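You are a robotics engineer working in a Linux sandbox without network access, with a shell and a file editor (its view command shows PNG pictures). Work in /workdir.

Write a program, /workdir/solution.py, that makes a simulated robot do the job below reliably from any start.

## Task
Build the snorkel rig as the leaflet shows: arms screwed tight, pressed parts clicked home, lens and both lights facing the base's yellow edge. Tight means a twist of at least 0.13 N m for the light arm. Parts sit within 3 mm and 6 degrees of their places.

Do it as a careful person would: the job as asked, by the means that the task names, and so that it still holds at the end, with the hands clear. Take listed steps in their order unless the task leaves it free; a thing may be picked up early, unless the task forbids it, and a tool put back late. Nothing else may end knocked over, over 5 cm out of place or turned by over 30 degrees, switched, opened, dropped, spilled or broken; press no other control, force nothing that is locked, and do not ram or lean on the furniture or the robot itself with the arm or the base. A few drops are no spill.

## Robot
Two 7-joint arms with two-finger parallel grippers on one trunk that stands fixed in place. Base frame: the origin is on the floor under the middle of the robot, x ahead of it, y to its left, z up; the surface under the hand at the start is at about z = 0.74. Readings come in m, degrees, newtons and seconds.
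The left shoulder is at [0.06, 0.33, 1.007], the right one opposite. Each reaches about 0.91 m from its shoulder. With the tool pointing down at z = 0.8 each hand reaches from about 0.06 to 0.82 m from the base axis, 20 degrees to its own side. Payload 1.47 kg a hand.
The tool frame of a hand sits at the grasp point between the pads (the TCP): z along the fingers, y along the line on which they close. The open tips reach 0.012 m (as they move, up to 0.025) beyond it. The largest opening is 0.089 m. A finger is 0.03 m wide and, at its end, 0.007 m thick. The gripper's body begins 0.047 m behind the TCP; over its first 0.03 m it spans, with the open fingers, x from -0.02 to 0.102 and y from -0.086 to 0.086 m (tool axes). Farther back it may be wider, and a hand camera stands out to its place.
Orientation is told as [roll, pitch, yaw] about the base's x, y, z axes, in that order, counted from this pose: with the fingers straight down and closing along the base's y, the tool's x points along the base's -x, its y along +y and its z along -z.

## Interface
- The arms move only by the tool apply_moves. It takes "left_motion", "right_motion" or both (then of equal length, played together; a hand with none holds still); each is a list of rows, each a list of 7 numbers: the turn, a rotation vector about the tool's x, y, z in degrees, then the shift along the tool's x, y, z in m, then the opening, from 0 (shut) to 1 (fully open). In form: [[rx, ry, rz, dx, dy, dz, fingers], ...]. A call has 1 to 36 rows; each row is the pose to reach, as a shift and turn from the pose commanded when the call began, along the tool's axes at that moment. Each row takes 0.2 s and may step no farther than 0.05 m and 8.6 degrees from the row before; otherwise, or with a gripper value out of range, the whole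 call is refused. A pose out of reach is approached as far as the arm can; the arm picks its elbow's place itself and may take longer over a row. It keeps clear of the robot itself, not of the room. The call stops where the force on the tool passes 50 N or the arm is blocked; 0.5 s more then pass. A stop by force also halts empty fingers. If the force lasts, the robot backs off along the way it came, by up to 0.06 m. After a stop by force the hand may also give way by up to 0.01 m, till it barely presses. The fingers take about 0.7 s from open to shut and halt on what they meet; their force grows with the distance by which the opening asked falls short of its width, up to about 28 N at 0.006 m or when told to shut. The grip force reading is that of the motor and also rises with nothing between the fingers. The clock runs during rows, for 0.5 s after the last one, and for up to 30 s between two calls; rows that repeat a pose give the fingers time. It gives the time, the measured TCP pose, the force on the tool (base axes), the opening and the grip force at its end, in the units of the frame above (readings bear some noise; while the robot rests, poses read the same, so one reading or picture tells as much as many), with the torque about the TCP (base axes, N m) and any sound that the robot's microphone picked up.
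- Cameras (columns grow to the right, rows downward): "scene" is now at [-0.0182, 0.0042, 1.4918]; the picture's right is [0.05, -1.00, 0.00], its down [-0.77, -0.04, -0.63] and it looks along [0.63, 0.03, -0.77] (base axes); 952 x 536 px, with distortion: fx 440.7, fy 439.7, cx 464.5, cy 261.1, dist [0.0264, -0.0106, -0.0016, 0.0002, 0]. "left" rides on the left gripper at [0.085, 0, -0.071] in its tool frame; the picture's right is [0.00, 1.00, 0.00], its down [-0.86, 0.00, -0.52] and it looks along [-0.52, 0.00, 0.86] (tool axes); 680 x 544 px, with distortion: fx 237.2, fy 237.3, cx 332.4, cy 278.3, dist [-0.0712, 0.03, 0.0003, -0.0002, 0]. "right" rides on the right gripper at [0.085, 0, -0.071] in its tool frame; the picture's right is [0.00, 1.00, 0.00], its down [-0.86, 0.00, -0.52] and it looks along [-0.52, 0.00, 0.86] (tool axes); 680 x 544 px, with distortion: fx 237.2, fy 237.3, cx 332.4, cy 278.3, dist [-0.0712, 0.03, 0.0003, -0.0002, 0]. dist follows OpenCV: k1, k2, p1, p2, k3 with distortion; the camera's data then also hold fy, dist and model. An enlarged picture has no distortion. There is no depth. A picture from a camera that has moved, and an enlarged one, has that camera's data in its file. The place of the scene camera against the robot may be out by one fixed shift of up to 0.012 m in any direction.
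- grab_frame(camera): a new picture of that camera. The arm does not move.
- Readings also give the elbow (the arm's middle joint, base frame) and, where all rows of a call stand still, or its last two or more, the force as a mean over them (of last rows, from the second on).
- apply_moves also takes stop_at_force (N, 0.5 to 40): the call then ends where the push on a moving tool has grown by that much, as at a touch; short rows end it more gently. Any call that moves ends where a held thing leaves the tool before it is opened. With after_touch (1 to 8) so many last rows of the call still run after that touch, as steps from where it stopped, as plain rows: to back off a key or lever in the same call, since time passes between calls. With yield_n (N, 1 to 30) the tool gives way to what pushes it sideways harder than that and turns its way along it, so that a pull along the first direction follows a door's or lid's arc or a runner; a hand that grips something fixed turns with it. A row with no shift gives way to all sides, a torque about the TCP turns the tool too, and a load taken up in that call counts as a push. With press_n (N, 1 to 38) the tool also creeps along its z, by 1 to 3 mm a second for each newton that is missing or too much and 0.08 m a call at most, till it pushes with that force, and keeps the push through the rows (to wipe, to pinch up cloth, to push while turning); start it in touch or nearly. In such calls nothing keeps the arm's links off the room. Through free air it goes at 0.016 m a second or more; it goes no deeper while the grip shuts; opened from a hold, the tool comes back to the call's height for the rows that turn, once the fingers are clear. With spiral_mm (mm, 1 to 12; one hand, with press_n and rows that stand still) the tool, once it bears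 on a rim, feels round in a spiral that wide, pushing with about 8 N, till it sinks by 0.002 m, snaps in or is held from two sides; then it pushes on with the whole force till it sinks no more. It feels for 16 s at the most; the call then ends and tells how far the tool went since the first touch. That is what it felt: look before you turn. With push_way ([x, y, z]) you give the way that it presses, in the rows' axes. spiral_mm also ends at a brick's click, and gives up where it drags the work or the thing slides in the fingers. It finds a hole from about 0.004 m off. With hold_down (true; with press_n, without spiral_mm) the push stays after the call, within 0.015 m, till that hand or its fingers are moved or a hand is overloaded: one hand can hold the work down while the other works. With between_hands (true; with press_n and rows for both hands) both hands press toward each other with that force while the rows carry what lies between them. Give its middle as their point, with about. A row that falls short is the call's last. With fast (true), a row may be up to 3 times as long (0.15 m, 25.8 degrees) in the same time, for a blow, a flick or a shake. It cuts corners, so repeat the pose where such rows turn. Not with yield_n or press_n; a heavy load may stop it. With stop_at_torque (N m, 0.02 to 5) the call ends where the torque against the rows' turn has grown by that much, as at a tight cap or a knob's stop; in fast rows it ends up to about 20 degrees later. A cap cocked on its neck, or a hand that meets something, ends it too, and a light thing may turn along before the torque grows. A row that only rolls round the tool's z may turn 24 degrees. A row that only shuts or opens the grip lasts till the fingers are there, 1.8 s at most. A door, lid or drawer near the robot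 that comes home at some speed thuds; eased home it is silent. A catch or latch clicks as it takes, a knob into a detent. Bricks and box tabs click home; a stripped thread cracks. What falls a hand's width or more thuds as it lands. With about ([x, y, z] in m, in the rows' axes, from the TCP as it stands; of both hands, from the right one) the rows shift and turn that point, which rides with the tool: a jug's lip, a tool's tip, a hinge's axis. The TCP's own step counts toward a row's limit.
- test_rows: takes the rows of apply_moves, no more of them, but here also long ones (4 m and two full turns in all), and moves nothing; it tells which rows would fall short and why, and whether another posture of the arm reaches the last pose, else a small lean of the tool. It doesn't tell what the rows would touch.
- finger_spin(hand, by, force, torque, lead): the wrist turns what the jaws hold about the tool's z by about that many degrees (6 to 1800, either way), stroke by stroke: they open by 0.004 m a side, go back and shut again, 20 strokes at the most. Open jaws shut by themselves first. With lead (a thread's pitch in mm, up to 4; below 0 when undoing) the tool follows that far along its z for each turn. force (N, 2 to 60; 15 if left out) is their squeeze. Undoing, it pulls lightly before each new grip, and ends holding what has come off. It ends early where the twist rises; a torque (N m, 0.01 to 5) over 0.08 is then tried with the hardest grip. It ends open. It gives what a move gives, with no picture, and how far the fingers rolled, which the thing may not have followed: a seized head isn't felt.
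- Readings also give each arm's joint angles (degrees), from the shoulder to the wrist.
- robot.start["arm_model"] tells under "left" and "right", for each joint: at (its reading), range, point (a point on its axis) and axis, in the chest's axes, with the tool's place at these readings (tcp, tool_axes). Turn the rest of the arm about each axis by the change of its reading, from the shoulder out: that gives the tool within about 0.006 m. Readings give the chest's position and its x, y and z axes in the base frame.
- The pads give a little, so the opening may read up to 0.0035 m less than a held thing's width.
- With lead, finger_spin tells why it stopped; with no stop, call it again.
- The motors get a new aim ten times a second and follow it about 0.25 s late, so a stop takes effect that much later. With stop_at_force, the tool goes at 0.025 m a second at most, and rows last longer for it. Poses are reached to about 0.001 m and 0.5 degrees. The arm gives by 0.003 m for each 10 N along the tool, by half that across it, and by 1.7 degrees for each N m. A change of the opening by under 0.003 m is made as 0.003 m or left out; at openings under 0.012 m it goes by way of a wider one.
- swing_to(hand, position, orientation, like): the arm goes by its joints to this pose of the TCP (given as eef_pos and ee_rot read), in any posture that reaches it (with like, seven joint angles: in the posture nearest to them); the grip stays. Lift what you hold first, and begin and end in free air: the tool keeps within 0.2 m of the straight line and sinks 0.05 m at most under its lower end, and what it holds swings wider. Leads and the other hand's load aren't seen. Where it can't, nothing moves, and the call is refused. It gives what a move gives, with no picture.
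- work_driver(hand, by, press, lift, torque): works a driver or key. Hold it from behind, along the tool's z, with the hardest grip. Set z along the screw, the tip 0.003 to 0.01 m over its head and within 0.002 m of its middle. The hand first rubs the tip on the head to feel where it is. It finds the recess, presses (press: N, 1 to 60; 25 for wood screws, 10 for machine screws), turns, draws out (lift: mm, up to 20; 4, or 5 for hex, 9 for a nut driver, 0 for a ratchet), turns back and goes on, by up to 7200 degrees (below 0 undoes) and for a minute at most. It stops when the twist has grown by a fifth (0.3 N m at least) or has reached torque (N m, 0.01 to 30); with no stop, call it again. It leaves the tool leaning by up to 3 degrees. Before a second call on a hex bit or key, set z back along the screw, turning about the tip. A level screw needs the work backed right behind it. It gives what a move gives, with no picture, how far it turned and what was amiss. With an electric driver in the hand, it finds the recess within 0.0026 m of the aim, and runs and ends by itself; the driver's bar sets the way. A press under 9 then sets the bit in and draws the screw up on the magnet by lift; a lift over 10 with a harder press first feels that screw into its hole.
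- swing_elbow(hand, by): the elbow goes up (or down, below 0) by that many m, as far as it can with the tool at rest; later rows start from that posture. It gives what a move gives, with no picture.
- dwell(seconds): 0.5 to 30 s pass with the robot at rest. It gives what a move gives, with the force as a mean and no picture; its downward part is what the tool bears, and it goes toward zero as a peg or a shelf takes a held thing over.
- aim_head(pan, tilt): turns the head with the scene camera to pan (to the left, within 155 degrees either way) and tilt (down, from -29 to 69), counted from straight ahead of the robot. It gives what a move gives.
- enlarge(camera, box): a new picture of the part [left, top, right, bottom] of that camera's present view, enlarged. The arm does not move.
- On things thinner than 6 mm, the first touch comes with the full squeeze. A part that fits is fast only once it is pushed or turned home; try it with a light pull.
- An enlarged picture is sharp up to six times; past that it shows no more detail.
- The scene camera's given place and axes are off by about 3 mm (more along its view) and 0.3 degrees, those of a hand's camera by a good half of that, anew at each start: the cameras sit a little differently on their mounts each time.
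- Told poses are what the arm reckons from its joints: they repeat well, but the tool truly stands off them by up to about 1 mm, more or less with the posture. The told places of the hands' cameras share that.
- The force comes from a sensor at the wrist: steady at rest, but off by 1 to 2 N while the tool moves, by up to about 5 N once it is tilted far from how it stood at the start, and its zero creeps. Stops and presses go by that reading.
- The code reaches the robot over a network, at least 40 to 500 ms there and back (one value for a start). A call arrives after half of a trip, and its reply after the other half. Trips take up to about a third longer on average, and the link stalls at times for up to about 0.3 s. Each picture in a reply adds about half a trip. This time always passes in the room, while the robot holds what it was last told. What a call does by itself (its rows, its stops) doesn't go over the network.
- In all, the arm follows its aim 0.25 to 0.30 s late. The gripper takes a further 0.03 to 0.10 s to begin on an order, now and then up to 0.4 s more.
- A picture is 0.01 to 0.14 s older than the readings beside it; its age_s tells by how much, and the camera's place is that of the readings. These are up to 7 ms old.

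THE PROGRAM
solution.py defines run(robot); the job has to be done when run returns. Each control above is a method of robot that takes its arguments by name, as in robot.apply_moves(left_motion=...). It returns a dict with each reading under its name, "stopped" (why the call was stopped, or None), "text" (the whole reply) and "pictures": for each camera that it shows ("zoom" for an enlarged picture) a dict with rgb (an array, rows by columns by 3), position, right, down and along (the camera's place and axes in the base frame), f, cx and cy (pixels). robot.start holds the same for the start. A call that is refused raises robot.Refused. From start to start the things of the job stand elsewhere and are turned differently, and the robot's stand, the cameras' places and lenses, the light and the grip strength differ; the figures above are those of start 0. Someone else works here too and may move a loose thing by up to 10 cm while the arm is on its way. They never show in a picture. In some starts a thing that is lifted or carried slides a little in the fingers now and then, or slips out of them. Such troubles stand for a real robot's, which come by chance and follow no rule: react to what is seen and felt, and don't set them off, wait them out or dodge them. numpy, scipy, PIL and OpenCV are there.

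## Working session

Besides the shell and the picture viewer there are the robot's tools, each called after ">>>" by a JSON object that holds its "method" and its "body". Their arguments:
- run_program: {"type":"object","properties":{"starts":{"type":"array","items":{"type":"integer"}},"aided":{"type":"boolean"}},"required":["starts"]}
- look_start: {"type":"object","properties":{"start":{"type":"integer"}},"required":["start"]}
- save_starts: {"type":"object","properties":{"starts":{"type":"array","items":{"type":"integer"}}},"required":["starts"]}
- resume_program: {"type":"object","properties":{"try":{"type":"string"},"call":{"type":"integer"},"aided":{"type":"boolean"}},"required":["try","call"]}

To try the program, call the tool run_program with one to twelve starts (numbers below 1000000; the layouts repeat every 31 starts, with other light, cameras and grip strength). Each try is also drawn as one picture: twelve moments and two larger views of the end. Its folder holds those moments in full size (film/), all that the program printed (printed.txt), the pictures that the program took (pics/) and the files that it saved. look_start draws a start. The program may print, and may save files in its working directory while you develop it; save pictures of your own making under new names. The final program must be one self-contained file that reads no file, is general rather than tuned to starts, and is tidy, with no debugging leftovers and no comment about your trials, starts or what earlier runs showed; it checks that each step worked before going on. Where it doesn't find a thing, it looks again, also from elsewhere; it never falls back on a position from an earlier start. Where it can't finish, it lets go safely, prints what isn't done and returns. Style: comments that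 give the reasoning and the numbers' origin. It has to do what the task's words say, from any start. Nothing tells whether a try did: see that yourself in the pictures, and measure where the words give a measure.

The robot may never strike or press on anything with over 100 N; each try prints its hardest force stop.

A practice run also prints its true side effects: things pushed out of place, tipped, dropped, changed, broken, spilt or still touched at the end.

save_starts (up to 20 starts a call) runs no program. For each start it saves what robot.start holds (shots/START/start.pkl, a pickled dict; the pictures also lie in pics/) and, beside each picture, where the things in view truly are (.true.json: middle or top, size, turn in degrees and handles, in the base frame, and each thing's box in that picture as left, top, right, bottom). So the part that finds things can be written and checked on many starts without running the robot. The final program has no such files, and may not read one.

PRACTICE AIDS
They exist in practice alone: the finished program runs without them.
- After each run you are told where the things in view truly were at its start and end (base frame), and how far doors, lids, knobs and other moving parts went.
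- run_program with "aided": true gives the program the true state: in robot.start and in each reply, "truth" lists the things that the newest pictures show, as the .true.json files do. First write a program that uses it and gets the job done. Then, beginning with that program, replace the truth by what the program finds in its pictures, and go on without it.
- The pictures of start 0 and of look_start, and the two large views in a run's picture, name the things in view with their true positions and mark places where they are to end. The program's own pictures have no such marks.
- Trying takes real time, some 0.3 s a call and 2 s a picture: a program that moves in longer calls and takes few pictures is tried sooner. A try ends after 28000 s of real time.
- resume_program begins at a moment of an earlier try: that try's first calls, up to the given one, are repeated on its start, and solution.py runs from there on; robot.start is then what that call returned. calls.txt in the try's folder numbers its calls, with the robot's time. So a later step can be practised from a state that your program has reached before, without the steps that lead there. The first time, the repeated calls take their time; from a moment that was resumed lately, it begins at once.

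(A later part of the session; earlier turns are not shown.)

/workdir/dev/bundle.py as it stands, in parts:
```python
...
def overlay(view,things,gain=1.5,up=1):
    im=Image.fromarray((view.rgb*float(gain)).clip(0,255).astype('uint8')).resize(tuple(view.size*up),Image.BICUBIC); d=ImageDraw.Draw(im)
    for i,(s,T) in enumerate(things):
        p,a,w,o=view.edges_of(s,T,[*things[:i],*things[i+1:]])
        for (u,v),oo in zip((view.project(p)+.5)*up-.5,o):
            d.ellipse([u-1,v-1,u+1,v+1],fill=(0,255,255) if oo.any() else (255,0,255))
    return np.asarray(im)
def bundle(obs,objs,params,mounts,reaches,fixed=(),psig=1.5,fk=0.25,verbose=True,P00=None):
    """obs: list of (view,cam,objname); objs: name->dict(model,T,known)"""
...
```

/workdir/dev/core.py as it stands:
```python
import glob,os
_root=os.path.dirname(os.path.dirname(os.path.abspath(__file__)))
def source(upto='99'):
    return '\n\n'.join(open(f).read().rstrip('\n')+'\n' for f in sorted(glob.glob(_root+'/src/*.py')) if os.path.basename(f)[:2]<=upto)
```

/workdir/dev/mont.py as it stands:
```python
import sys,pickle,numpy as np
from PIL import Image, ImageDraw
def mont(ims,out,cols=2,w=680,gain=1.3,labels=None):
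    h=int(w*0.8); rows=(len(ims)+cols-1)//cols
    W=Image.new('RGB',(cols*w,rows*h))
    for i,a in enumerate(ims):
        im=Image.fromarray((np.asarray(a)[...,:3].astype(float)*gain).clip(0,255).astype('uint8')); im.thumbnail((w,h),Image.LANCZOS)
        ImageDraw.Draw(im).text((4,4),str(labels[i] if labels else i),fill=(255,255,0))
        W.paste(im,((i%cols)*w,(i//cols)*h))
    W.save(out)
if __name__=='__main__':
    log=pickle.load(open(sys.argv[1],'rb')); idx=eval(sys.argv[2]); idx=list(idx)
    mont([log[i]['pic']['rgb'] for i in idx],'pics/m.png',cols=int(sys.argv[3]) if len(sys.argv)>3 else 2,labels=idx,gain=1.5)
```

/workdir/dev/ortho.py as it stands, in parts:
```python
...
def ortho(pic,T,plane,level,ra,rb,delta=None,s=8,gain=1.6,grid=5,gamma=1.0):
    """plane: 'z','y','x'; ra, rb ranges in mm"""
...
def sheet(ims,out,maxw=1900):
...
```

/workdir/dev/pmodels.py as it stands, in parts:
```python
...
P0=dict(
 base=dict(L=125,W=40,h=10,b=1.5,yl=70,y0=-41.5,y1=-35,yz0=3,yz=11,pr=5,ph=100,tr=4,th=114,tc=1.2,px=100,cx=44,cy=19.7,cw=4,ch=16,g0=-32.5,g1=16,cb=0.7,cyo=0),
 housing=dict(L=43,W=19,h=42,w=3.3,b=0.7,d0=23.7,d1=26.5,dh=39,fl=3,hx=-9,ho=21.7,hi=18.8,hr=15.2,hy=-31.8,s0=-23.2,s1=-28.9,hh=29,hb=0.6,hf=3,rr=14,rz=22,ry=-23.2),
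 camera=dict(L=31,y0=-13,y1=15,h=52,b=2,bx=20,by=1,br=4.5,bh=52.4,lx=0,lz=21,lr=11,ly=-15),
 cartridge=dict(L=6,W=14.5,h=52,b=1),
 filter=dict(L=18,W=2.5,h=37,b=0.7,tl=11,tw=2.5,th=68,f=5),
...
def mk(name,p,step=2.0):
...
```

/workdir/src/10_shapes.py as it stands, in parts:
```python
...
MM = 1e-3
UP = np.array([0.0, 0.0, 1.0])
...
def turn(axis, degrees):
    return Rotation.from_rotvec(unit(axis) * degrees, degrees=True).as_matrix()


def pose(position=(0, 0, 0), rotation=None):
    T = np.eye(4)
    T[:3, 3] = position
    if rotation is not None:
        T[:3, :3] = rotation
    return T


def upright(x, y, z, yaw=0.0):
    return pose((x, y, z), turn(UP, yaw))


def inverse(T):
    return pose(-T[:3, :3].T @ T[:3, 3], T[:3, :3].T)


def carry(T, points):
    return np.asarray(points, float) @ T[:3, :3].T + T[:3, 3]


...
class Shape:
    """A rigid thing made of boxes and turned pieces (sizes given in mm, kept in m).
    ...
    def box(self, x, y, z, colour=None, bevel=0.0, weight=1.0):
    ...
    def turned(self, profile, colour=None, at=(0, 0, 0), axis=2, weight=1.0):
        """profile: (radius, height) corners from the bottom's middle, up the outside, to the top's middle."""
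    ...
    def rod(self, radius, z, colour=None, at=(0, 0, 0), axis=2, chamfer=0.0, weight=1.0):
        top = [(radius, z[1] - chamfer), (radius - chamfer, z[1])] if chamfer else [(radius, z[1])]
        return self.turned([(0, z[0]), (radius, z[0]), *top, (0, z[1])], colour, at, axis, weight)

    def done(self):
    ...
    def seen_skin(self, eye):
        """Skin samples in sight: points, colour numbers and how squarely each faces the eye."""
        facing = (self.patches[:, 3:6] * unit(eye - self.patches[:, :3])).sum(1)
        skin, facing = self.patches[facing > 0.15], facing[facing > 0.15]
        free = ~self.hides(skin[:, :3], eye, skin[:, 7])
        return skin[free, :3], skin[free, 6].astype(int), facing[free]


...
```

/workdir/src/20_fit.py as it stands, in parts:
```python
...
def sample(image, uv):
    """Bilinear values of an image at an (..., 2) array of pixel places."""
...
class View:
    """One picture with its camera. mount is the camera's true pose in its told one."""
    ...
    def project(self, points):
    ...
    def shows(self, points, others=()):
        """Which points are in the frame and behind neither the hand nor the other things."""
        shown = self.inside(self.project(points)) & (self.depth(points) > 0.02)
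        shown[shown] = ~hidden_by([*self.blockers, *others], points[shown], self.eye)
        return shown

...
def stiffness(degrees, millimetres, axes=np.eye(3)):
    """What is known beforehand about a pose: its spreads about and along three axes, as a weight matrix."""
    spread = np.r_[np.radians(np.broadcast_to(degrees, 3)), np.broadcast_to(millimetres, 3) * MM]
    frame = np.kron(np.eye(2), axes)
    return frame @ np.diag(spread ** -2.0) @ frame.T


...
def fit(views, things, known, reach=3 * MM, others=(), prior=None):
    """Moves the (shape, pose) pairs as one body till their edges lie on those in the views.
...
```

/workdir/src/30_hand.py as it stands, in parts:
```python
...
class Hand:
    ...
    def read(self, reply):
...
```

```bash
cd /workdir && cat > dev/fit2.py <<'E'
import sys; sys.path.insert(0,'/workdir/dev')
import core,pickle,copy
exec(core.source('20')); exec(open('dev/pmodels.py').read()); exec(open('dev/bundle.py').read())
from mont import mont
log=pickle.load(open('runs/006_start1/log.pkl','rb'))
flat=stiffness([0.01,0.01,3],[3,3,0.02]); free=stiffness(8,4)
params=copy.deepcopy(P0)
# light: search the orientation
vs=[View(log[i]['pic']) for i in (27,28,29,30)]
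s=mk('light',params['light']); best=[]
for pitch in (-89,89):
  for yaw in (109,109+180,19,199):
    for el in (-16,0,16):
        R=turn(UP,yaw)@turn([1,0,0],el)@turn([0,1,0],pitch)
        T=pose(np.array([0.544,0.379,0.765])-R@s.middle,R)
        T,met=fit(vs,[(s,T)],free,5*MM); best.append((met,pitch,yaw,el,T))
best.sort(key=lambda b:-b[0]); print([b[:4] for b in best[:5]])
objs=dict(light=dict(model='light',T=best[0][4],known=free),
 arm=dict(model='arm',T=upright(0.638,0.313,0.752,0),known=flat),
 grip=dict(model='grip',T=upright(0.429,0.085,0.74,0),known=flat))
obs=[(View(l['pic']),l['hand'],l['name']) for l in log if l['name'] in objs]
print([(l['name'],l['hand']) for l in log[26:]])
mounts={'left':np.eye(4)}
bundle(obs,objs,params,mounts,[4,3,2,1.5,1],fixed=[(m,'*') for m in P0])
bundle(obs,objs,params,mounts,[3,3,2,2,1.5,1.5,1,1,0.7,0.7,0.5,0.5,0.4,0.4],fixed=[('arm','ph'),('grip','h'),('light','z'),('light','yb')])
ims=[overlay(v,[(mk(objs[n]['model'],params[objs[n]['model']]),objs[n]['T'])]) for v,c,n in obs]
pickle.dump((params,mounts,objs),open('dev/fit2.pkl','wb'))
mont(ims,'pics/m.png',cols=4,w=500,gain=1)
E
time python3 dev/fit2.py
```

```text
[(np.float64(0.4881209339013971), -89, 199, 16), (np.float64(0.4791818501409848), 89, 19, -16), (np.float64(0.4278122159904544), 89, 19, 0), (np.float64(0.4184828340342664), -89, 199, 0), (np.float64(0.39756655822640447), -89, 199, -16)]
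[('bar', 'right'), ('light', 'left'), ('light', 'left'), ('light', 'left'), ('light', 'left'), ('arm', 'left'), ('arm', 'left'), ('grip', 'left')]
met [0.61, 0.55, 0.52, 0.71, 0.4, 0.39, 0.75]
left [ 0.88  0.13 -0.1 ] [0.38 4.49 1.38]
light [0.5239 0.3719 0.7649] 118.53 86.29 | arm [0.6388 0.3131 0.752 ] 0.0 0.0 | grip [0.4306 0.0854 0.74  ] -0.01 0.0 | 
shift rms [0.12 0.5  0.67]
met [0.81, 0.89, 0.92, 0.87, 0.83, 0.78, 0.79]
arm nr=13.14 nh=15.99 nc=0.05 r=7.77 h=104.14 pr=5.03 pc=0.13
grip r=15.02 c=0.05 ri=5.41
light r=16.11 yf=-30.20 c=3.03 br=16.62 b0=-28.95 b1=-16.06 sr=11.03 sy=-0.15 hr=3.45? sc=0.73
left [ 0.19  0.09 -0.02] [ 1.16  1.48 -2.71]
light [0.5235 0.3729 0.7654] 109.68 89.19 | arm [0.6384 0.3135 0.752 ] 0.0 0.0 | grip [0.4295 0.0854 0.74  ] 0.0 0.0 | 
shift rms [0.14 0.05 0.15]
real	0m4.170s
user	0m5.145s
sys	0m0.287s
```

View /workdir/pics/m.png

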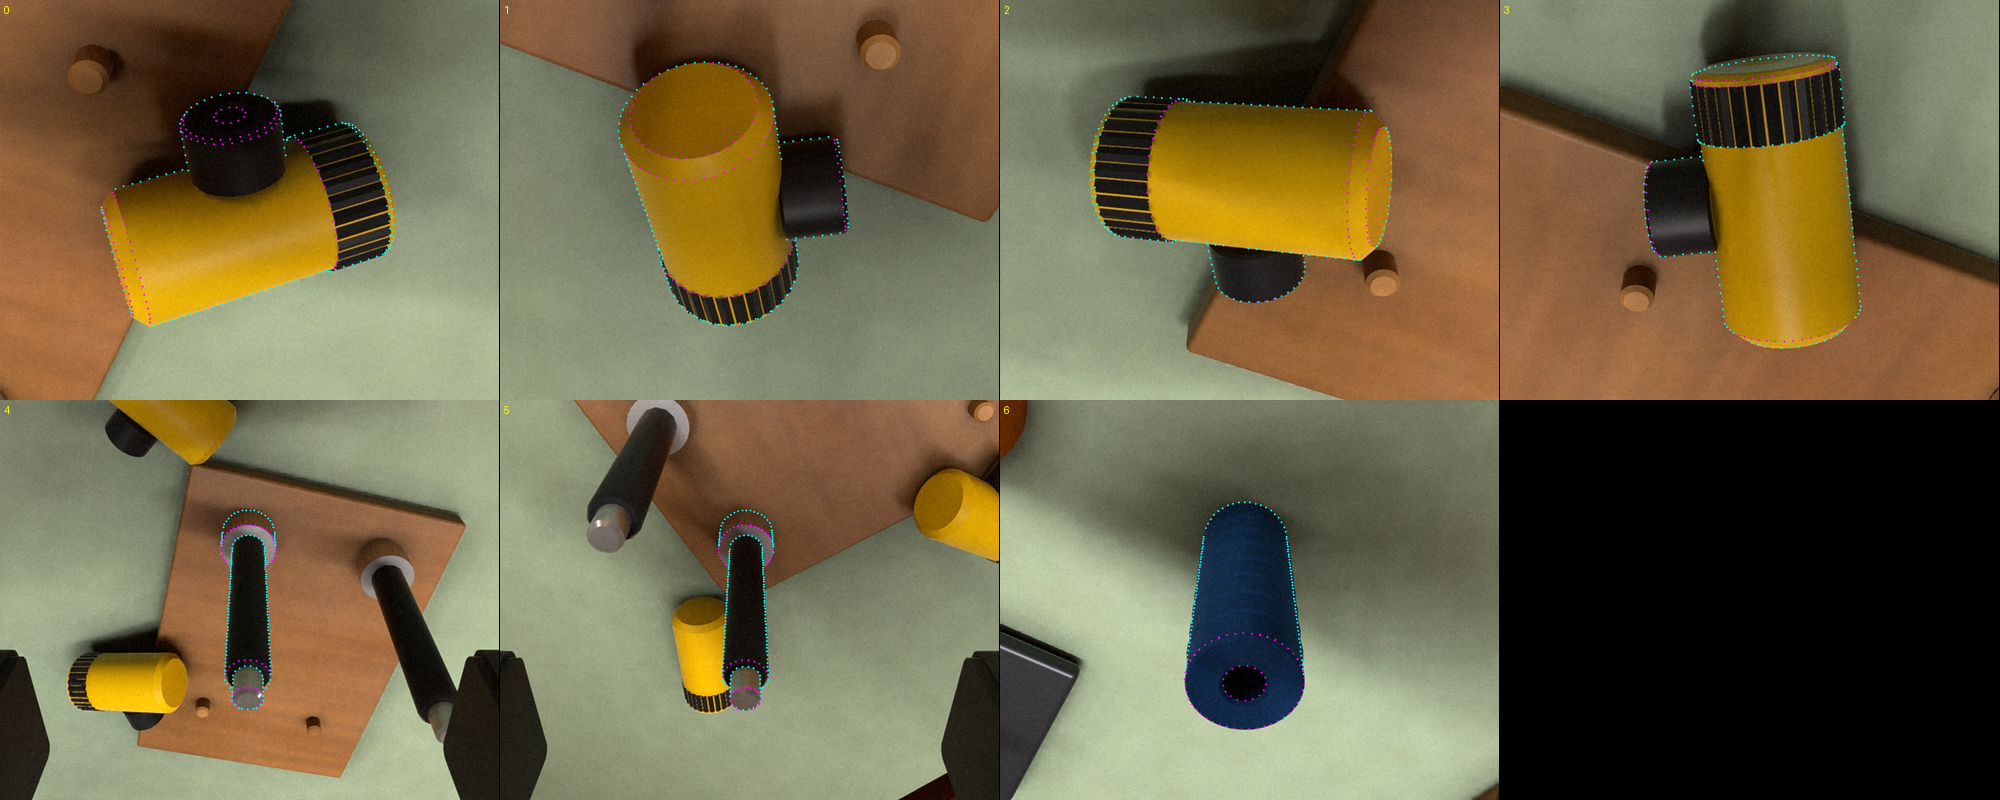

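```bash
cd /workdir && cat > src/15_parts.py <<'E'
# ----------------------------------------------------------------------------------------------
# The parts of the kit
#
# Sizes are in mm, measured on the kit with the hand cameras. Each part's frame stands on its
# bottom with z up, x along the base and -y toward the yellow edge, as the leaflet has it.
# ----------------------------------------------------------------------------------------------

def base_shape(s):
    s.box((-125, 125), (-40, 40), (0, 10), "slate", 1.8).box((-70, 70), (-42, -35.5), (4.7, 10.2), "yellow", 0.3)
    for side in (-1, 1):
        s.rod(5, (10, 100), "steel", (100 * side, 0, 0)).rod(4, (100, 114), "steel", (100 * side, 0, 0), chamfer=1.15)
        s.box((44.3 * side, 47.8 * side), (-20, 20), (8, 16.5), "steel", 0.5)
    s.box((-47.8, 47.8), (20, 23.5), (8, 16.5), "steel", 0.5)
    for x in ((-47.8, -32.5), (16.3, 47.8)):
        s.box(x, (-23.5, -20), (8, 16.5), "steel", 0.5)


def housing_shape(s):
    for side in (-1, 1):
        s.box((-43, 43), (19 * side, 15.8 * side), (0, 42), "clear", 0.6)
        s.box((43 * side, 39.8 * side), (-15.8, 15.8), (0, 42), "clear", 0.6)
        s.box((-8 + 21.5 * side, -8 + 18.9 * side), (-32, -19), (0, 30), "black", 0.5)
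        for y in ((-32, -29.2), (-23.5, -19)):
            s.box((-8 + 14.3 * side, -8 + 18.9 * side), y, (0, 30), "black", 0.5)
    s.box((23.85, 26.5), (-15.8, 15.8), (3.2, 40), "clear", 0.6)
    s.box((-39.8, 39.8), (-15.8, 15.8), (0, 3.2), "clear", weight=0)
    s.box((-26.9, 10.9), (-32, -19), (0, 3.4), "black", 0.5)
    s.rod(13.3, (-23.2, -19), None, (-8, 0, 21.8), axis=1, weight=0.3)


def camera_shape(s):
    s.box((-31, 31), (-12.1, 15), (0, 52), "white", 2.9)
    s.rod(5, (51, 52.4), "red", (18, 1.5, 0)).rod(12, (-14.6, -11), "black", (1, 0, 20.5), axis=1)
    s.box((-25, 25), (14, 15.2), (8, 44), "black", weight=0.3)


def cartridge_shape(s):
    s.box((-6, 6), (-14.5, 14.5), (0, 52), "purple", 1.0)


def lid_shape(s):
    s.box((-46.5, 46.5), (-22.5, 22.5), (0, 25), "teal", 1.5).box((-21, 21), (-10.7, 10.7), (24, 26), "black", 0.5)


def filter_shape(s):
    s.box((-18, 18), (-2.5, 2.5), (0, 36), "red", 0.6).box((-10.8, 10.8), (-2.2, 2.2), (35, 68), "red", 0.6)


def grip_shape(s):
    s.turned([(0, 0), (5.5, 0), (15, 0), (15, 85), (5.5, 85), (0, 85)], "blue")


def bar_shape(s):
    s.box((-116, 116), (-14, 14), (0, 8), "steel", 0.7).rod(4, (8, 17), "steel", chamfer=0.8)
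    for x in (-100, 100):
        s.rod(6, (7.9, 8.05), None, (x, 0, 0))


def arm_shape(s):
    s.rod(13, (0, 16), "steel").rod(7.8, (16, 104), "black").rod(5, (104, 114), "steel", chamfer=1.0)


def float_shape(s):
    s.turned([(0, 0), (22, 0), (23, 1), (23, 41), (22, 42), (9.7, 42), (8.65, 40.9), (0, 40.9)], "orange")


def level_shape(s):
    s.rod(13.1, (0, 7), "black").rod(13, (7, 17), "green", chamfer=1.4)


def light_shape(s):
    s.turned([(0, -30.5), (14.5, -30.5), (16, -29), (16, 28), (13, 31), (0, 31)], "yellow", (0, 0, 29), axis=1)
    s.rod(16.6, (-29, -16), "black", (0, 0, 29), axis=1).rod(11, (0, 20), "black")


def stand_shape(s):
    s.box((-35, 35), (-25, 25), (0, 16), "wood", 0.5)


def board_shape(s):
    s.box((-70, 70), (-98, 98), (0, 12), "wood", 1.0)


def rest_shape(s):
    s.box((-59, 59), (-11, 11), (0, 4), "wood")
    for x in (-65, 65):
        s.box((x - 6, x + 6), (-25, 25), (0, 14), "wood", 0.5)
E
cat > dev/colstat.py <<'E'
import sys; sys.path.insert(0,'/workdir/dev')
import core,pickle,json,glob
COLOUR_INDEX={c:i for i,c in enumerate('table black orange blue purple teal green red yellow white clear steel wood slate'.split())}
exec(core.source('20'))
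NAMES={'rig base':'base','white dive camera':'camera','anti-fog cartridge':'cartridge','dive filter':'filter','bridge bar':'bar','blue grip':'grip','orange float':'float','dive housing':'housing','housing lid':'lid','bubble level':'level','light arm':'arm','dive light':'light'}
SH={}
for n in NAMES.values(): s=Shape(2); globals()[n+'_shape'](s); SH[n]=s.done()
def truth_things(tr):
    out=[];seen=set()
    for t in tr:
        k=(t['name'],tuple(t['centre']))
        if k in seen or t['name'] not in NAMES: continue
        seen.add(k); n=NAMES[t['name']]
        if t['tilt']>3: continue
        R=turn(UP,t['yaw']); out.append((n,pose(np.array(t['centre'])-R@SH[n].middle,R)))
    return out
def table_colour(v):
    g=np.stack(np.meshgrid(np.linspace(.3,.8,40),np.linspace(-.5,.55,80),[.74]),-1).reshape(-1,3)
    g=g[v.shows(g)]; c=sample(v.rgb,v.project(g)).astype(float)
    c=c[(c[:,1]>c[:,0]*0.97)&(c[:,1]>c[:,2])&(c[:,1]>40)]
    b=c.sum(1); sel=(b>np.percentile(b,50))&(b<np.percentile(b,90))
    return np.median(c[sel],0),c
data={c:[] for c in COLOUR_INDEX}
def collect(views,wide,things,tag):
    tc,c=table_colour(wide); print(tag,tc); g=np.array([140,160,125])/tc
    data['table'].append(c[::3]*g)
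    for v in views:
        for i,(n,T) in enumerate(things):
            oth=[(SH[m],P) for j,(m,P) in enumerate(things) if j!=i]
            if not v.shows(carry(T,SH[n].middle)[None]).all(): continue
            T,met=fit([v],[(SH[n],T)],stiffness([.01,.01,2],[5,5,.1]),6*MM,oth)
            if met<0.5: continue
            p,col,fac=SH[n].seen_skin(carry(inverse(T),v.eye)); p=carry(T,p); ok=v.shows(p,oth)&(fac>0.3)
            rgb=sample(v.rgb,v.project(p)).astype(float)*g
            for name,k in COLOUR_INDEX.items():
                x=rgb[ok&(col==k)]
                if len(x): data[name].append(x[np.random.permutation(len(x))[:60]])
for s in (0,3,4,7,9,15):
    d=pickle.load(open(f'runs/007_start{s}/survey.pkl','rb'))
    collect([View(p) for p in d['tiles']],View(d['wide']),truth_things(d['truth']),s)
for s in [*range(20),*range(31,39)]:
    d=pickle.load(open(f'shots/{s}/start.pkl','rb'))
    for cam in ('left','right'):
        j=json.load(open(f'shots/{s}/pics/000_{cam}.true.json')); j=j['things'] if isinstance(j,dict) else j
        v=View(d['pictures'][cam]); collect([v],v,truth_things(j),(s,cam))
pickle.dump({k:np.vstack(v) for k,v in data.items() if v},open('dev/col.pkl','wb'))
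E
time python3 dev/colstat.py 2>&1 | tr '\n' ';' | cut -c1-3000
cat > dev/colplot.py <<'E'
import pickle,numpy as np,cv2
from PIL import Image,ImageDraw
d=pickle.load(open('/workdir/dev/col.pkl','rb'))
W=Image.new('RGB',(5*400,3*400),(255,255,255)); dr=ImageDraw.Draw(W)
for i,(k,x) in enumerate(d.items()):
    L=np.log(x+12); a=L[:,0]-L[:,1]; b=L[:,2]-L[:,1]; ox,oy=(i%5)*400,(i//5)*400
    for t in (-2,-1,0,1,2): dr.line([ox+200+t*90,oy,ox+200+t*90,oy+400],fill=(220,220,220)); dr.line([ox,oy+200+t*90,ox+400,oy+200+t*90],fill=(220,220,220))
    for u,v,c in zip(a,b,x): dr.point([ox+200+u*90,oy+200-v*90],fill=tuple(int(q) for q in np.clip(c,0,220)))
    l=L.max(1); dr.text((ox+5,oy+5),f'{k} n={len(x)} maxch {np.percentile(x.max(1),[5,25,50,75,95]).round()}',fill=0); dr.rectangle([ox,oy,ox+400,oy+400],outline=0)
    print(k,np.median(x,0).round(),'a',np.percentile(a,[10,50,90]).round(2),'b',np.percentile(b,[10,50,90]).round(2),'l',np.percentile(l,[10,50,90]).round(2))
W.save('/workdir/pics/m.png')
E
python3 dev/colplot.py
```

```text
0 [129. 143. 115.];3 [112. 119.  94.];4 [138. 134. 102.];7 [145. 151. 120.];9 [131. 141. 114.];15 [144. 148. 115.];(0, 'left') [152. 158. 125.];(0, 'right') [142. 143. 112.];(1, 'left') [116. 124. 101.];(1, 'right') [123. 134. 108.];(2, 'left') [130. 133. 105.];(2, 'right') [181. 181. 140.];(3, 'left') [134. 144. 116.];(3, 'right') [113. 123.  99.];(4, 'left') [129. 136. 110.];(4, 'right') [142. 149. 120.];(5, 'left') [124. 133. 106.];(5, 'right') [132.  144.5 124. ];(6, 'left') [121. 127. 104.];(6, 'right') [128. 131. 107.];(7, 'left') [127. 135. 109.];(7, 'right') [141. 147. 115.];(8, 'left') [125. 134. 114.];(8, 'right') [132. 143. 119.];(9, 'left') [145. 157. 128.];(9, 'right') [147. 153. 122.];(10, 'left') [146. 158. 124.];(10, 'right') [134.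 139. 108.];(11, 'left') [157. 169. 142.];(11, 'right') [135. 139. 113.];(12, 'left') [122. 134. 107.];(12, 'right') [134. 144. 117.];(13, 'left') [134. 139. 109.];(13, 'right') [124. 134. 109.];(14, 'left') [142. 151. 120.];(14, 'right') [129. 135. 107.];(15, 'left') [136. 140. 110.];(15, 'right') [152. 159. 126.];(16, 'left') [131. 140. 114.];(16, 'right') [128. 133. 108.];(17, 'left') [154. 163. 134.];(17, 'right') [112. 121.  99.];(18, 'left') [131. 141. 115.];(18, 'right') [137. 150. 122.];(19, 'left') [120. 130. 110.];(19, 'right') [134. 143. 115.];(31, 'left') [127.  134.  111.5];(31, 'right') [161. 175. 147.];(32, 'left') [136. 136. 106.];(32, 'right') [118. 129. 104.];(33, 'left') [155. 161. 129.];(33, 'right') [152. 167. 138.];(34, 'left') [154. 157. 130.];(34, 'right') [117.5 125.  105. ];(35, 'left') [146. 158. 130.];(35, 'right') [126. 133. 109.];(36, 'left') [142. 153. 123.];(36, 'right') [142. 151. 121.];(37, 'left') [120. 130. 104.];(37, 'right') [106. 118.  99.];(38, 'left') [128. 135. 108.];(38, 'right') [122. 133. 105.];
table [134. 152. 118.] a [-0.13 -0.12 -0.1 ] b [-0.25 -0.23 -0.21] l [4.9  5.1  5.19]
black [33. 40. 34.] a [-0.35 -0.06  0.06] b [-0.29 -0.16 -0.04] l [3.45 3.96 4.47]
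orange [112.  53.  10.] a [0.38 0.64 0.74] b [-1.42 -1.13 -0.52] l [4.36 4.82 5.42]
blue [18. 43. 66.] a [-0.7  -0.59 -0.33] b [0.18 0.37 0.47] l [4.05 4.36 5.06]
purple [51. 35. 54.] a [0.05 0.28 0.38] b [-0.01  0.34  0.52] l [3.9  4.19 5.03]
teal [ 41. 119. 106.] a [-1.03 -0.79 -0.42] b [-0.21 -0.11 -0.08] l [4.14 4.88 5.  ]
green [128. 177.  67.] a [-0.39 -0.32 -0.23] b [-1.12 -0.83 -0.54] l [4.45 5.24 5.48]
red [102.  42.  26.] a [0.3  0.72 1.06] b [-0.62 -0.38 -0.14] l [4.36 4.74 5.12]
yellow [194. 171.  56.] a [0.08 0.13 0.16] b [-1.3  -0.97 -0.71] l [4.65 5.33 5.44]
white [128. 134. 109.] a [-0.09 -0.04 -0.01] b [-0.23 -0.16 -0.09] l [4.51 4.99 5.44]
clear [ 95. 110.  93.] a [-0.15 -0.11 -0.07] b [-0.19 -0.13 -0.09] l [4.57 4.8  4.99]
steel [88. 91. 75.] a [-0.09 -0.01  0.22] b [-0.32 -0.14 -0.06] l [4.01 4.65 4.93]
slate [50. 53. 50.] a [-0.08 -0.04 -0.  ] b [-0.18 -0.02  0.  ] l [3.99 4.17 4.64]
real	0m17.880s
user	0m17.342s
sys	0m0.266s
```

View /workdir/pics/m.png

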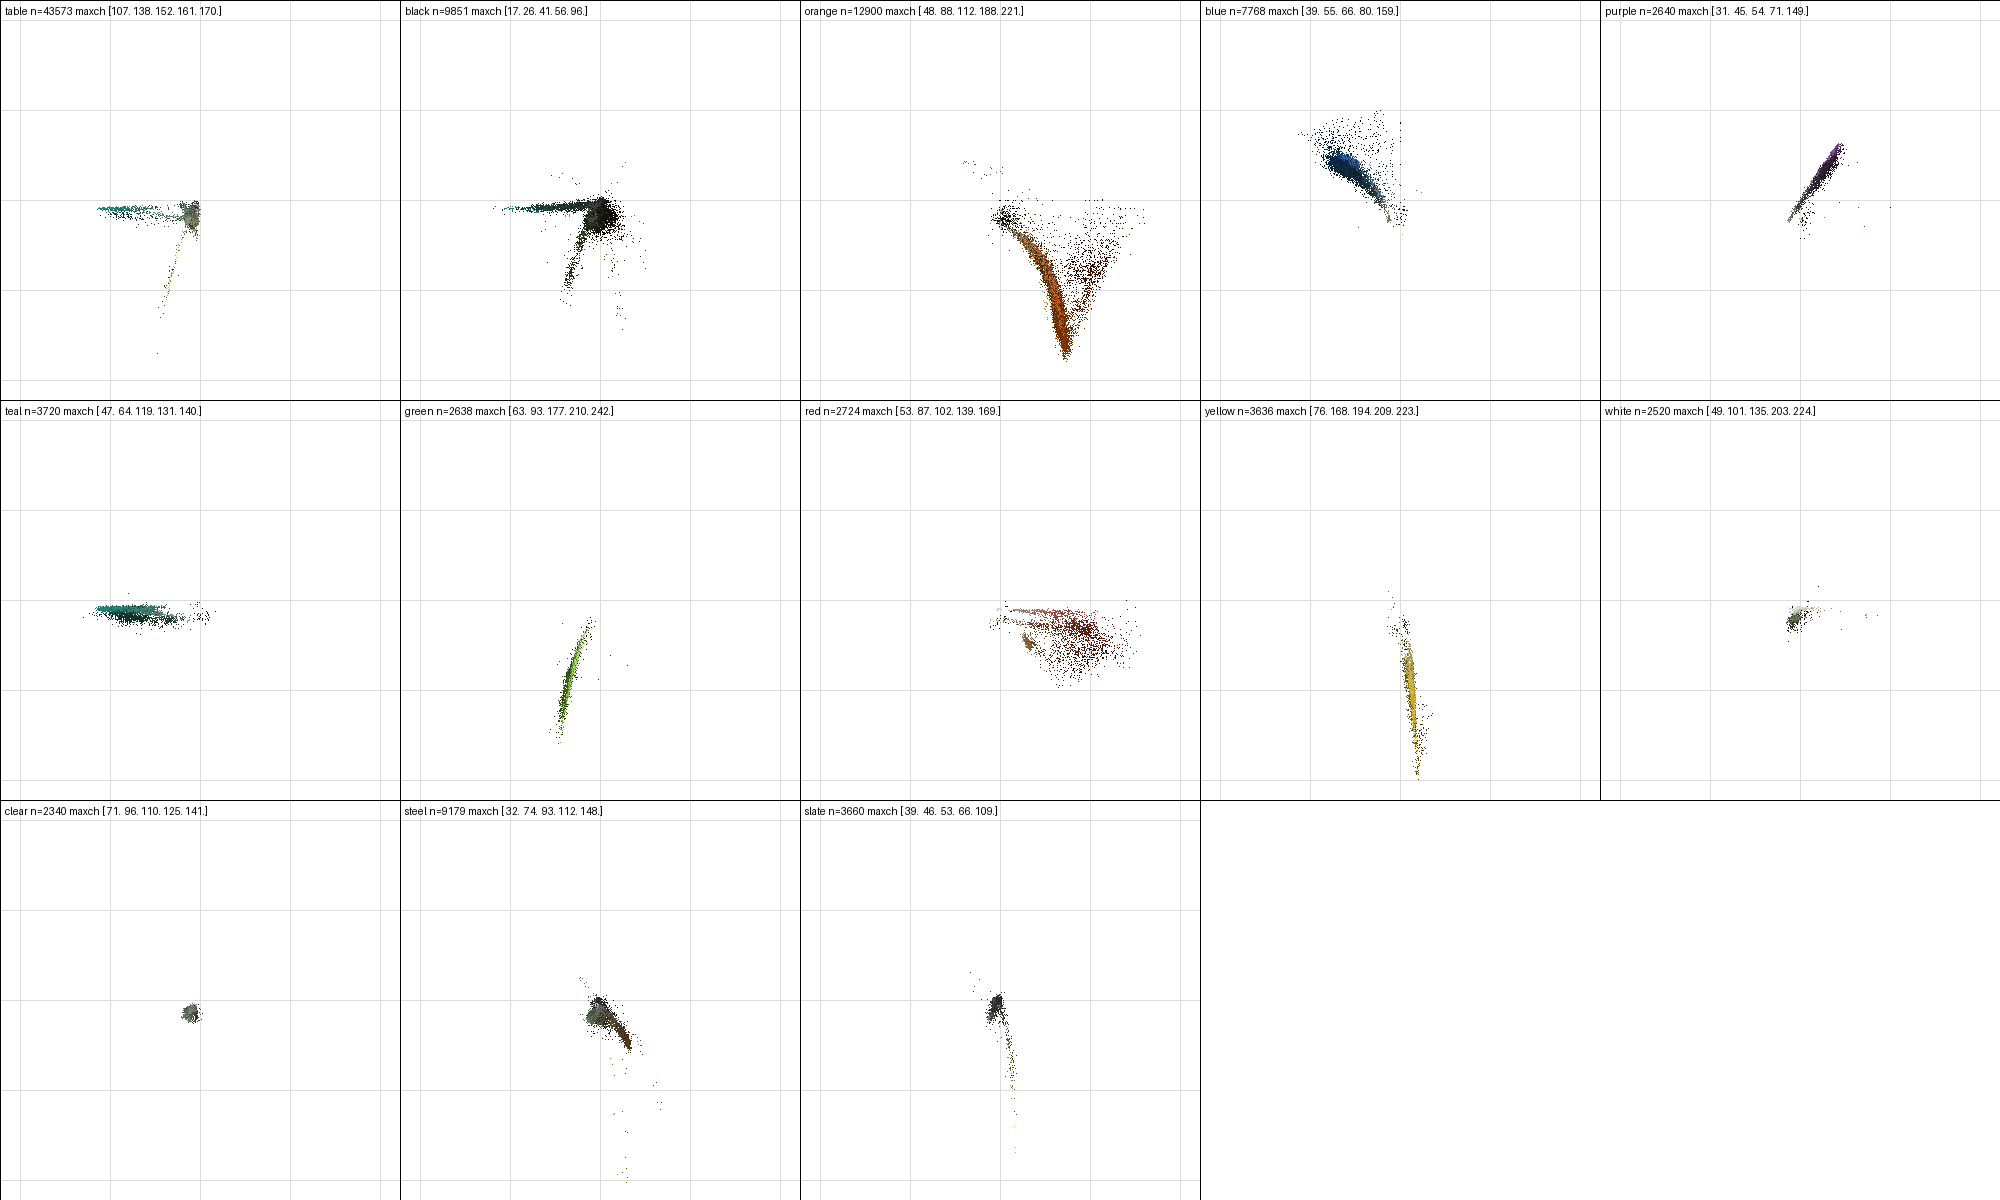

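```bash
cd /workdir && cat > dev/col2.py <<'E'
import pickle,numpy as np,cv2
d=pickle.load(open('/workdir/dev/col.pkl','rb'))
g=np.array([146,160,140])/np.array([140,160,125])
for k,x in d.items():
    h=cv2.cvtColor((x*g/255).astype('float32')[None],cv2.COLOR_RGB2HSV)[0]
    m=np.degrees(np.angle(np.exp(1j*np.radians(h[:,0])).mean())); hh=(h[:,0]-m+180)%360-180+m
    q=[5,20,50,80,95]
    print(k,'H',np.percentile(hh,q).round(),'S',np.percentile(h[:,1],q).round(2),'V',np.percentile(h[:,2],q).round(2))
E
python3 dev/col2.py; python3 - <<'E'
import pickle,numpy as np
from PIL import Image
d=pickle.load(open('/workdir/runs/007_start9/survey.pkl','rb'))
W=Image.new('RGB',(1904,1074))
for i,t in enumerate(d['tiles']): W.paste(Image.fromarray(t['rgb']),((i%2)*952,(i//2)*537)); print(t['f'],t['cx'],t['cy'])
W.save('/workdir/pics/m.png')
E
```

```text
table H [ 88.  95. 101. 106. 115.] S [0.1  0.12 0.13 0.14 0.15] V [0.42 0.52 0.6  0.64 0.67]
black H [-40.  35.  86. 184. 247.] S [0.04 0.09 0.19 0.38 0.58] V [0.07 0.09 0.16 0.24 0.38]
orange H [15. 23. 25. 26. 28.] S [0.53 0.81 0.91 0.97 1.  ] V [0.2  0.34 0.46 0.8  0.91]
blue H [-153. -148. -146. -142. -140.] S [0.38 0.68 0.75 0.79 0.86] V [0.17 0.23 0.29 0.42 0.7 ]
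purple H [-89. -86. -80. -73.  -4.] S [0.09 0.3  0.43 0.49 0.54] V [0.13 0.19 0.24 0.38 0.65]
teal H [152. 168. 179. 181. 183.] S [0.3  0.46 0.61 0.68 0.72] V [0.18 0.23 0.47 0.52 0.55]
green H [86. 87. 88. 90. 92.] S [0.35 0.45 0.57 0.66 0.77] V [0.25 0.34 0.69 0.84 0.95]
red H [ 2.  6. 10. 22. 27.] S [0.31 0.55 0.71 0.87 0.97] V [0.22 0.34 0.42 0.58 0.69]
yellow H [43. 44. 46. 47. 49.] S [0.53 0.62 0.69 0.76 0.86] V [0.31 0.62 0.79 0.87 0.91]
white H [-77. -14.  59.  81.  99.] S [0.01 0.02 0.08 0.13 0.2 ] V [0.19 0.37 0.53 0.83 0.9 ]
clear H [ 93. 131. 158. 180. 199.] S [0.04 0.07 0.09 0.11 0.13] V [0.28 0.36 0.43 0.5  0.56]
steel H [-124.  -29.   25.   77.  107.] S [0.03 0.05 0.09 0.2  0.54] V [0.13 0.28 0.37 0.47 0.6 ]
slate H [-255. -141. -127. -109.   25.] S [0.04 0.07 0.1  0.12 0.17] V [0.16 0.19 0.23 0.3  0.46]
1167.2 811.0 439.6
1170.4 72.8 440.2
958.0 836.3 142.6
960.3 59.7 142.3
```

View /workdir/pics/m.png

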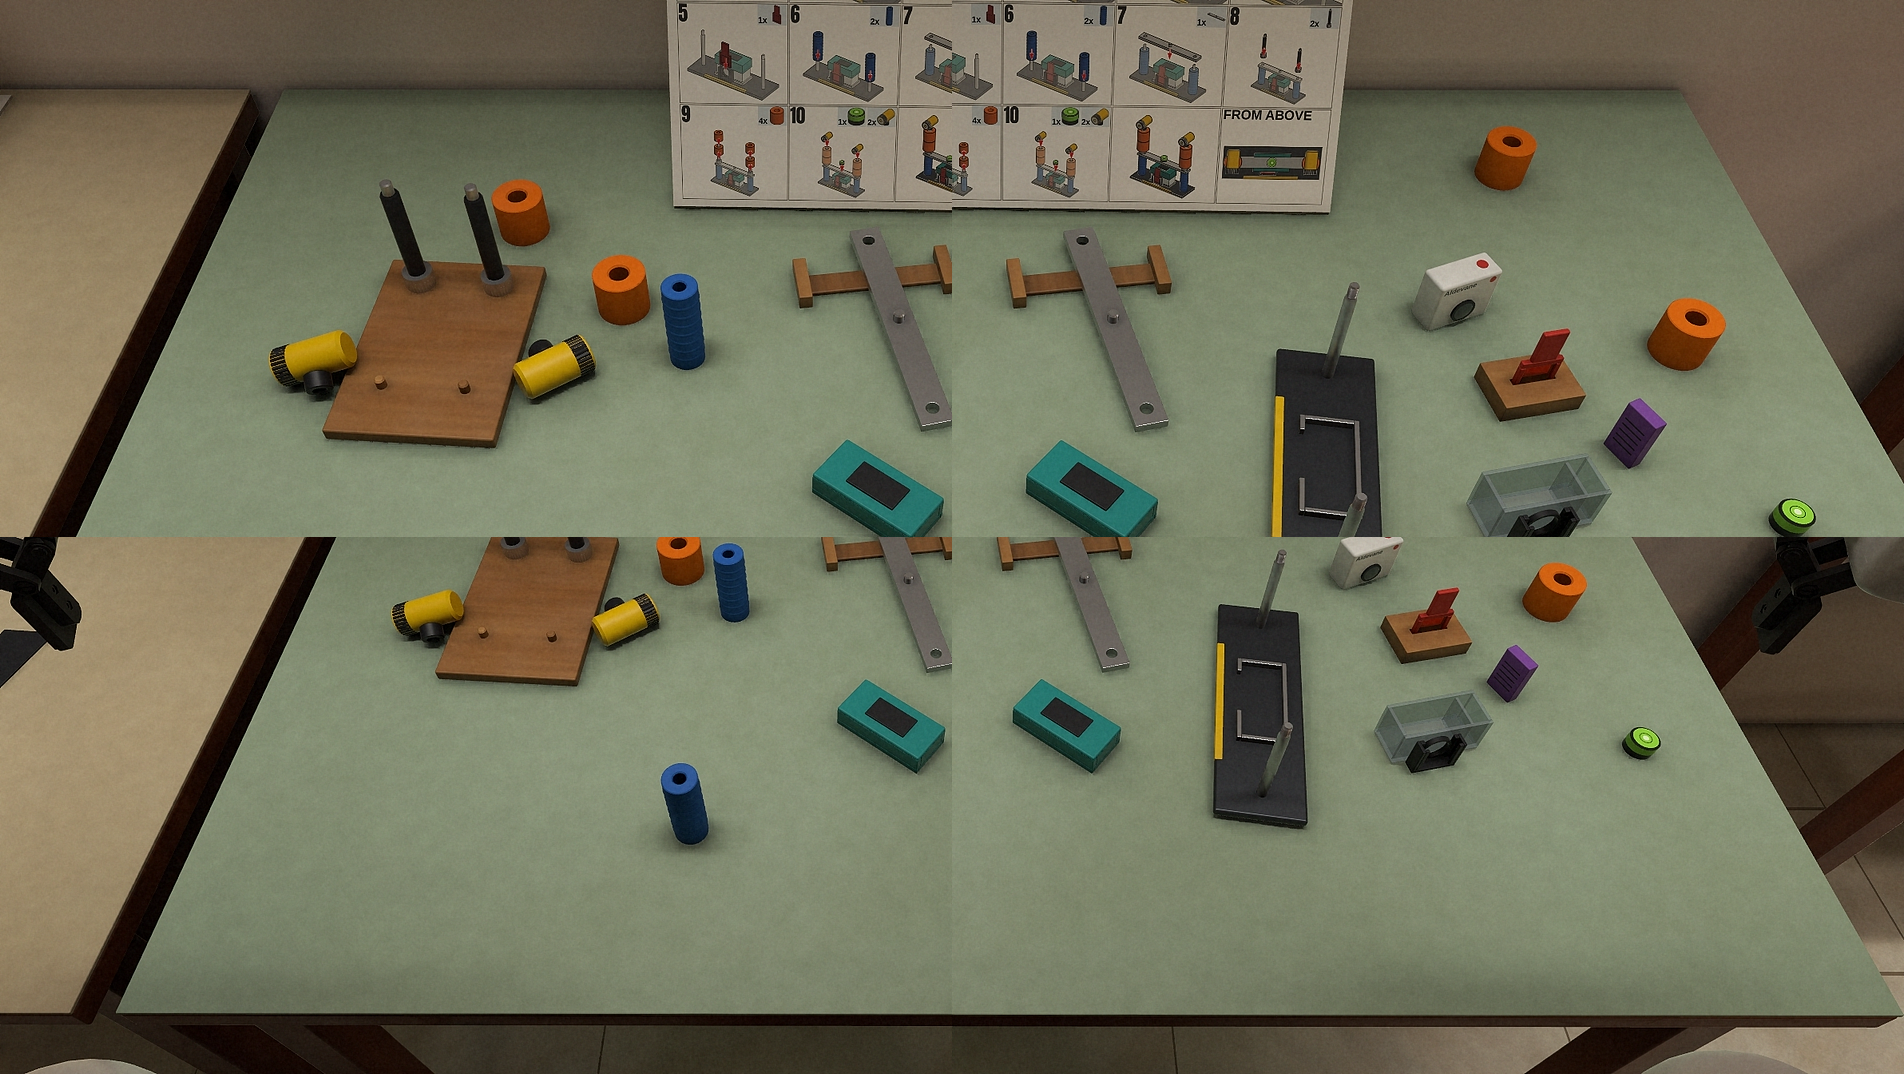

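```bash
cd /workdir && cat > dev/furn.py <<'E'
import sys; sys.path.insert(0,'/workdir/dev')
import core,pickle
exec(core.source('10'))
from ortho import *
def mosaic(tiles,f=1100.):
    lo=np.min([[-t['cx']/t['f'],-t['cy']/t['f']] for t in tiles],0); hi=np.max([[(t['rgb'].shape[1]-t['cx'])/t['f'],(t['rgb'].shape[0]-t['cy'])/t['f']] for t in tiles],0)
    size=((hi-lo)*f).astype(int); rgb=np.zeros((size[1],size[0],3),'uint8')
    for t in tiles[::-1]:
        k=f/t['f']; M=np.array([[k,0,-lo[0]*f-k*t['cx']],[0,k,-lo[1]*f-k*t['cy']]])
        cv2.warpAffine(t['rgb'],M,tuple(size),rgb,cv2.INTER_LINEAR,cv2.BORDER_TRANSPARENT)
    return dict(tiles[0],rgb=rgb,f=f,cx=-lo[0]*f,cy=-lo[1]*f)
if __name__=='__main__':
    ims=[]
    for s in (9,4,3):
        d=pickle.load(open(f'runs/007_start{s}/survey.pkl','rb')); m=mosaic(d['tiles']); print(m['rgb'].shape)
        ims.append(ortho(m,pose((0,0,.74)),'z',0,(200,1100),(-700,750),s=0.68,grid=50,gain=1.3))
    sheet(ims,'pics/m.png',2000)
E
python3 dev/furn.py
```

```text
(867, 1982, 3)
(870, 1983, 3)
(869, 1983, 3)
```

View /workdir/pics/m.png

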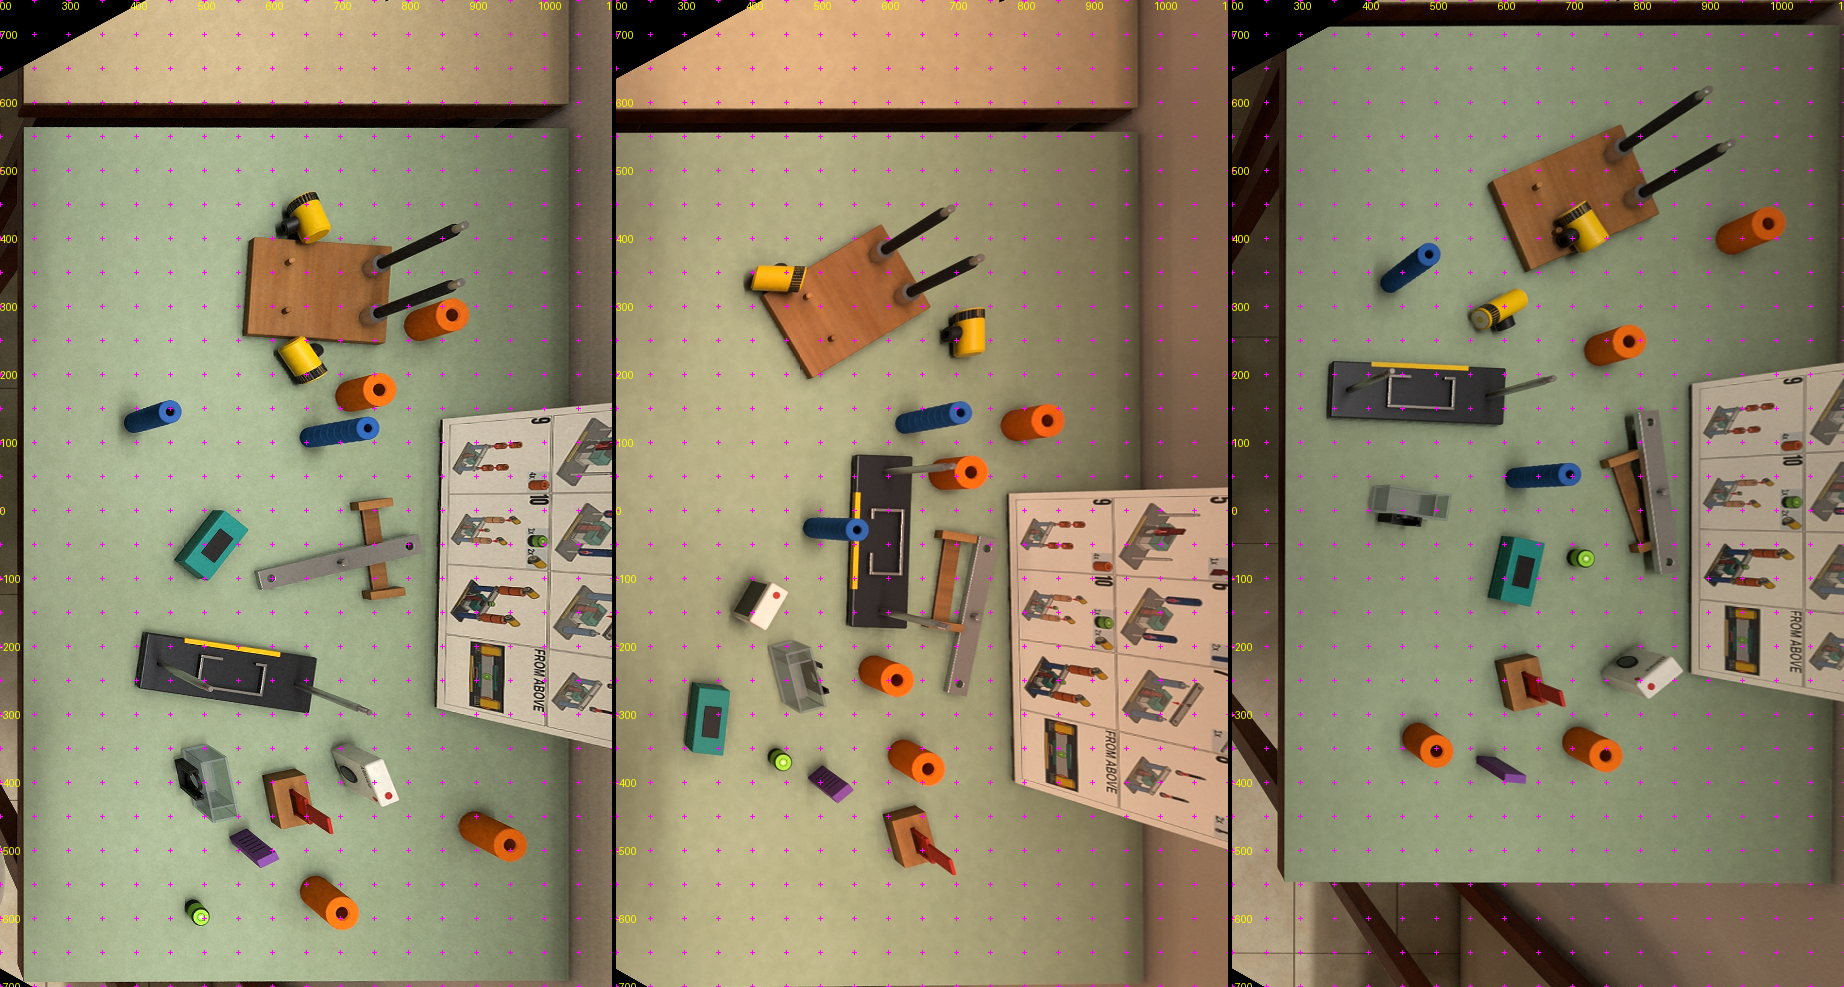

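```bash
cd /workdir && python3 - <<'E'
import pickle,numpy as np
from PIL import Image
d=pickle.load(open('/workdir/runs/007_start9/survey.pkl','rb'))
im=Image.fromarray(d['wide']['rgb']); im.crop((300,0,700,240)).resize((1200,720),Image.BICUBIC).save('pics/m.png'); print({k:v for k,v in d['wide'].items() if k!='rgb'})
E
```

```text
{'position': array([-1.9600e-02,  1.0000e-04,  1.4898e+00]), 'right': array([ 0.0013, -1.    ,  0.    ]), 'down': array([-0.789 , -0.001 , -0.6144]), 'along': array([ 0.6144,  0.0008, -0.789 ]), 'f': 377.0, 'cx': 464.5, 'cy': 261.1, 'fy': 376.2, 'dist': array([ 0.0264, -0.0106, -0.0016,  0.0002,  0.    ]), 'model': 'radial', 'age_s': 0.044}
```

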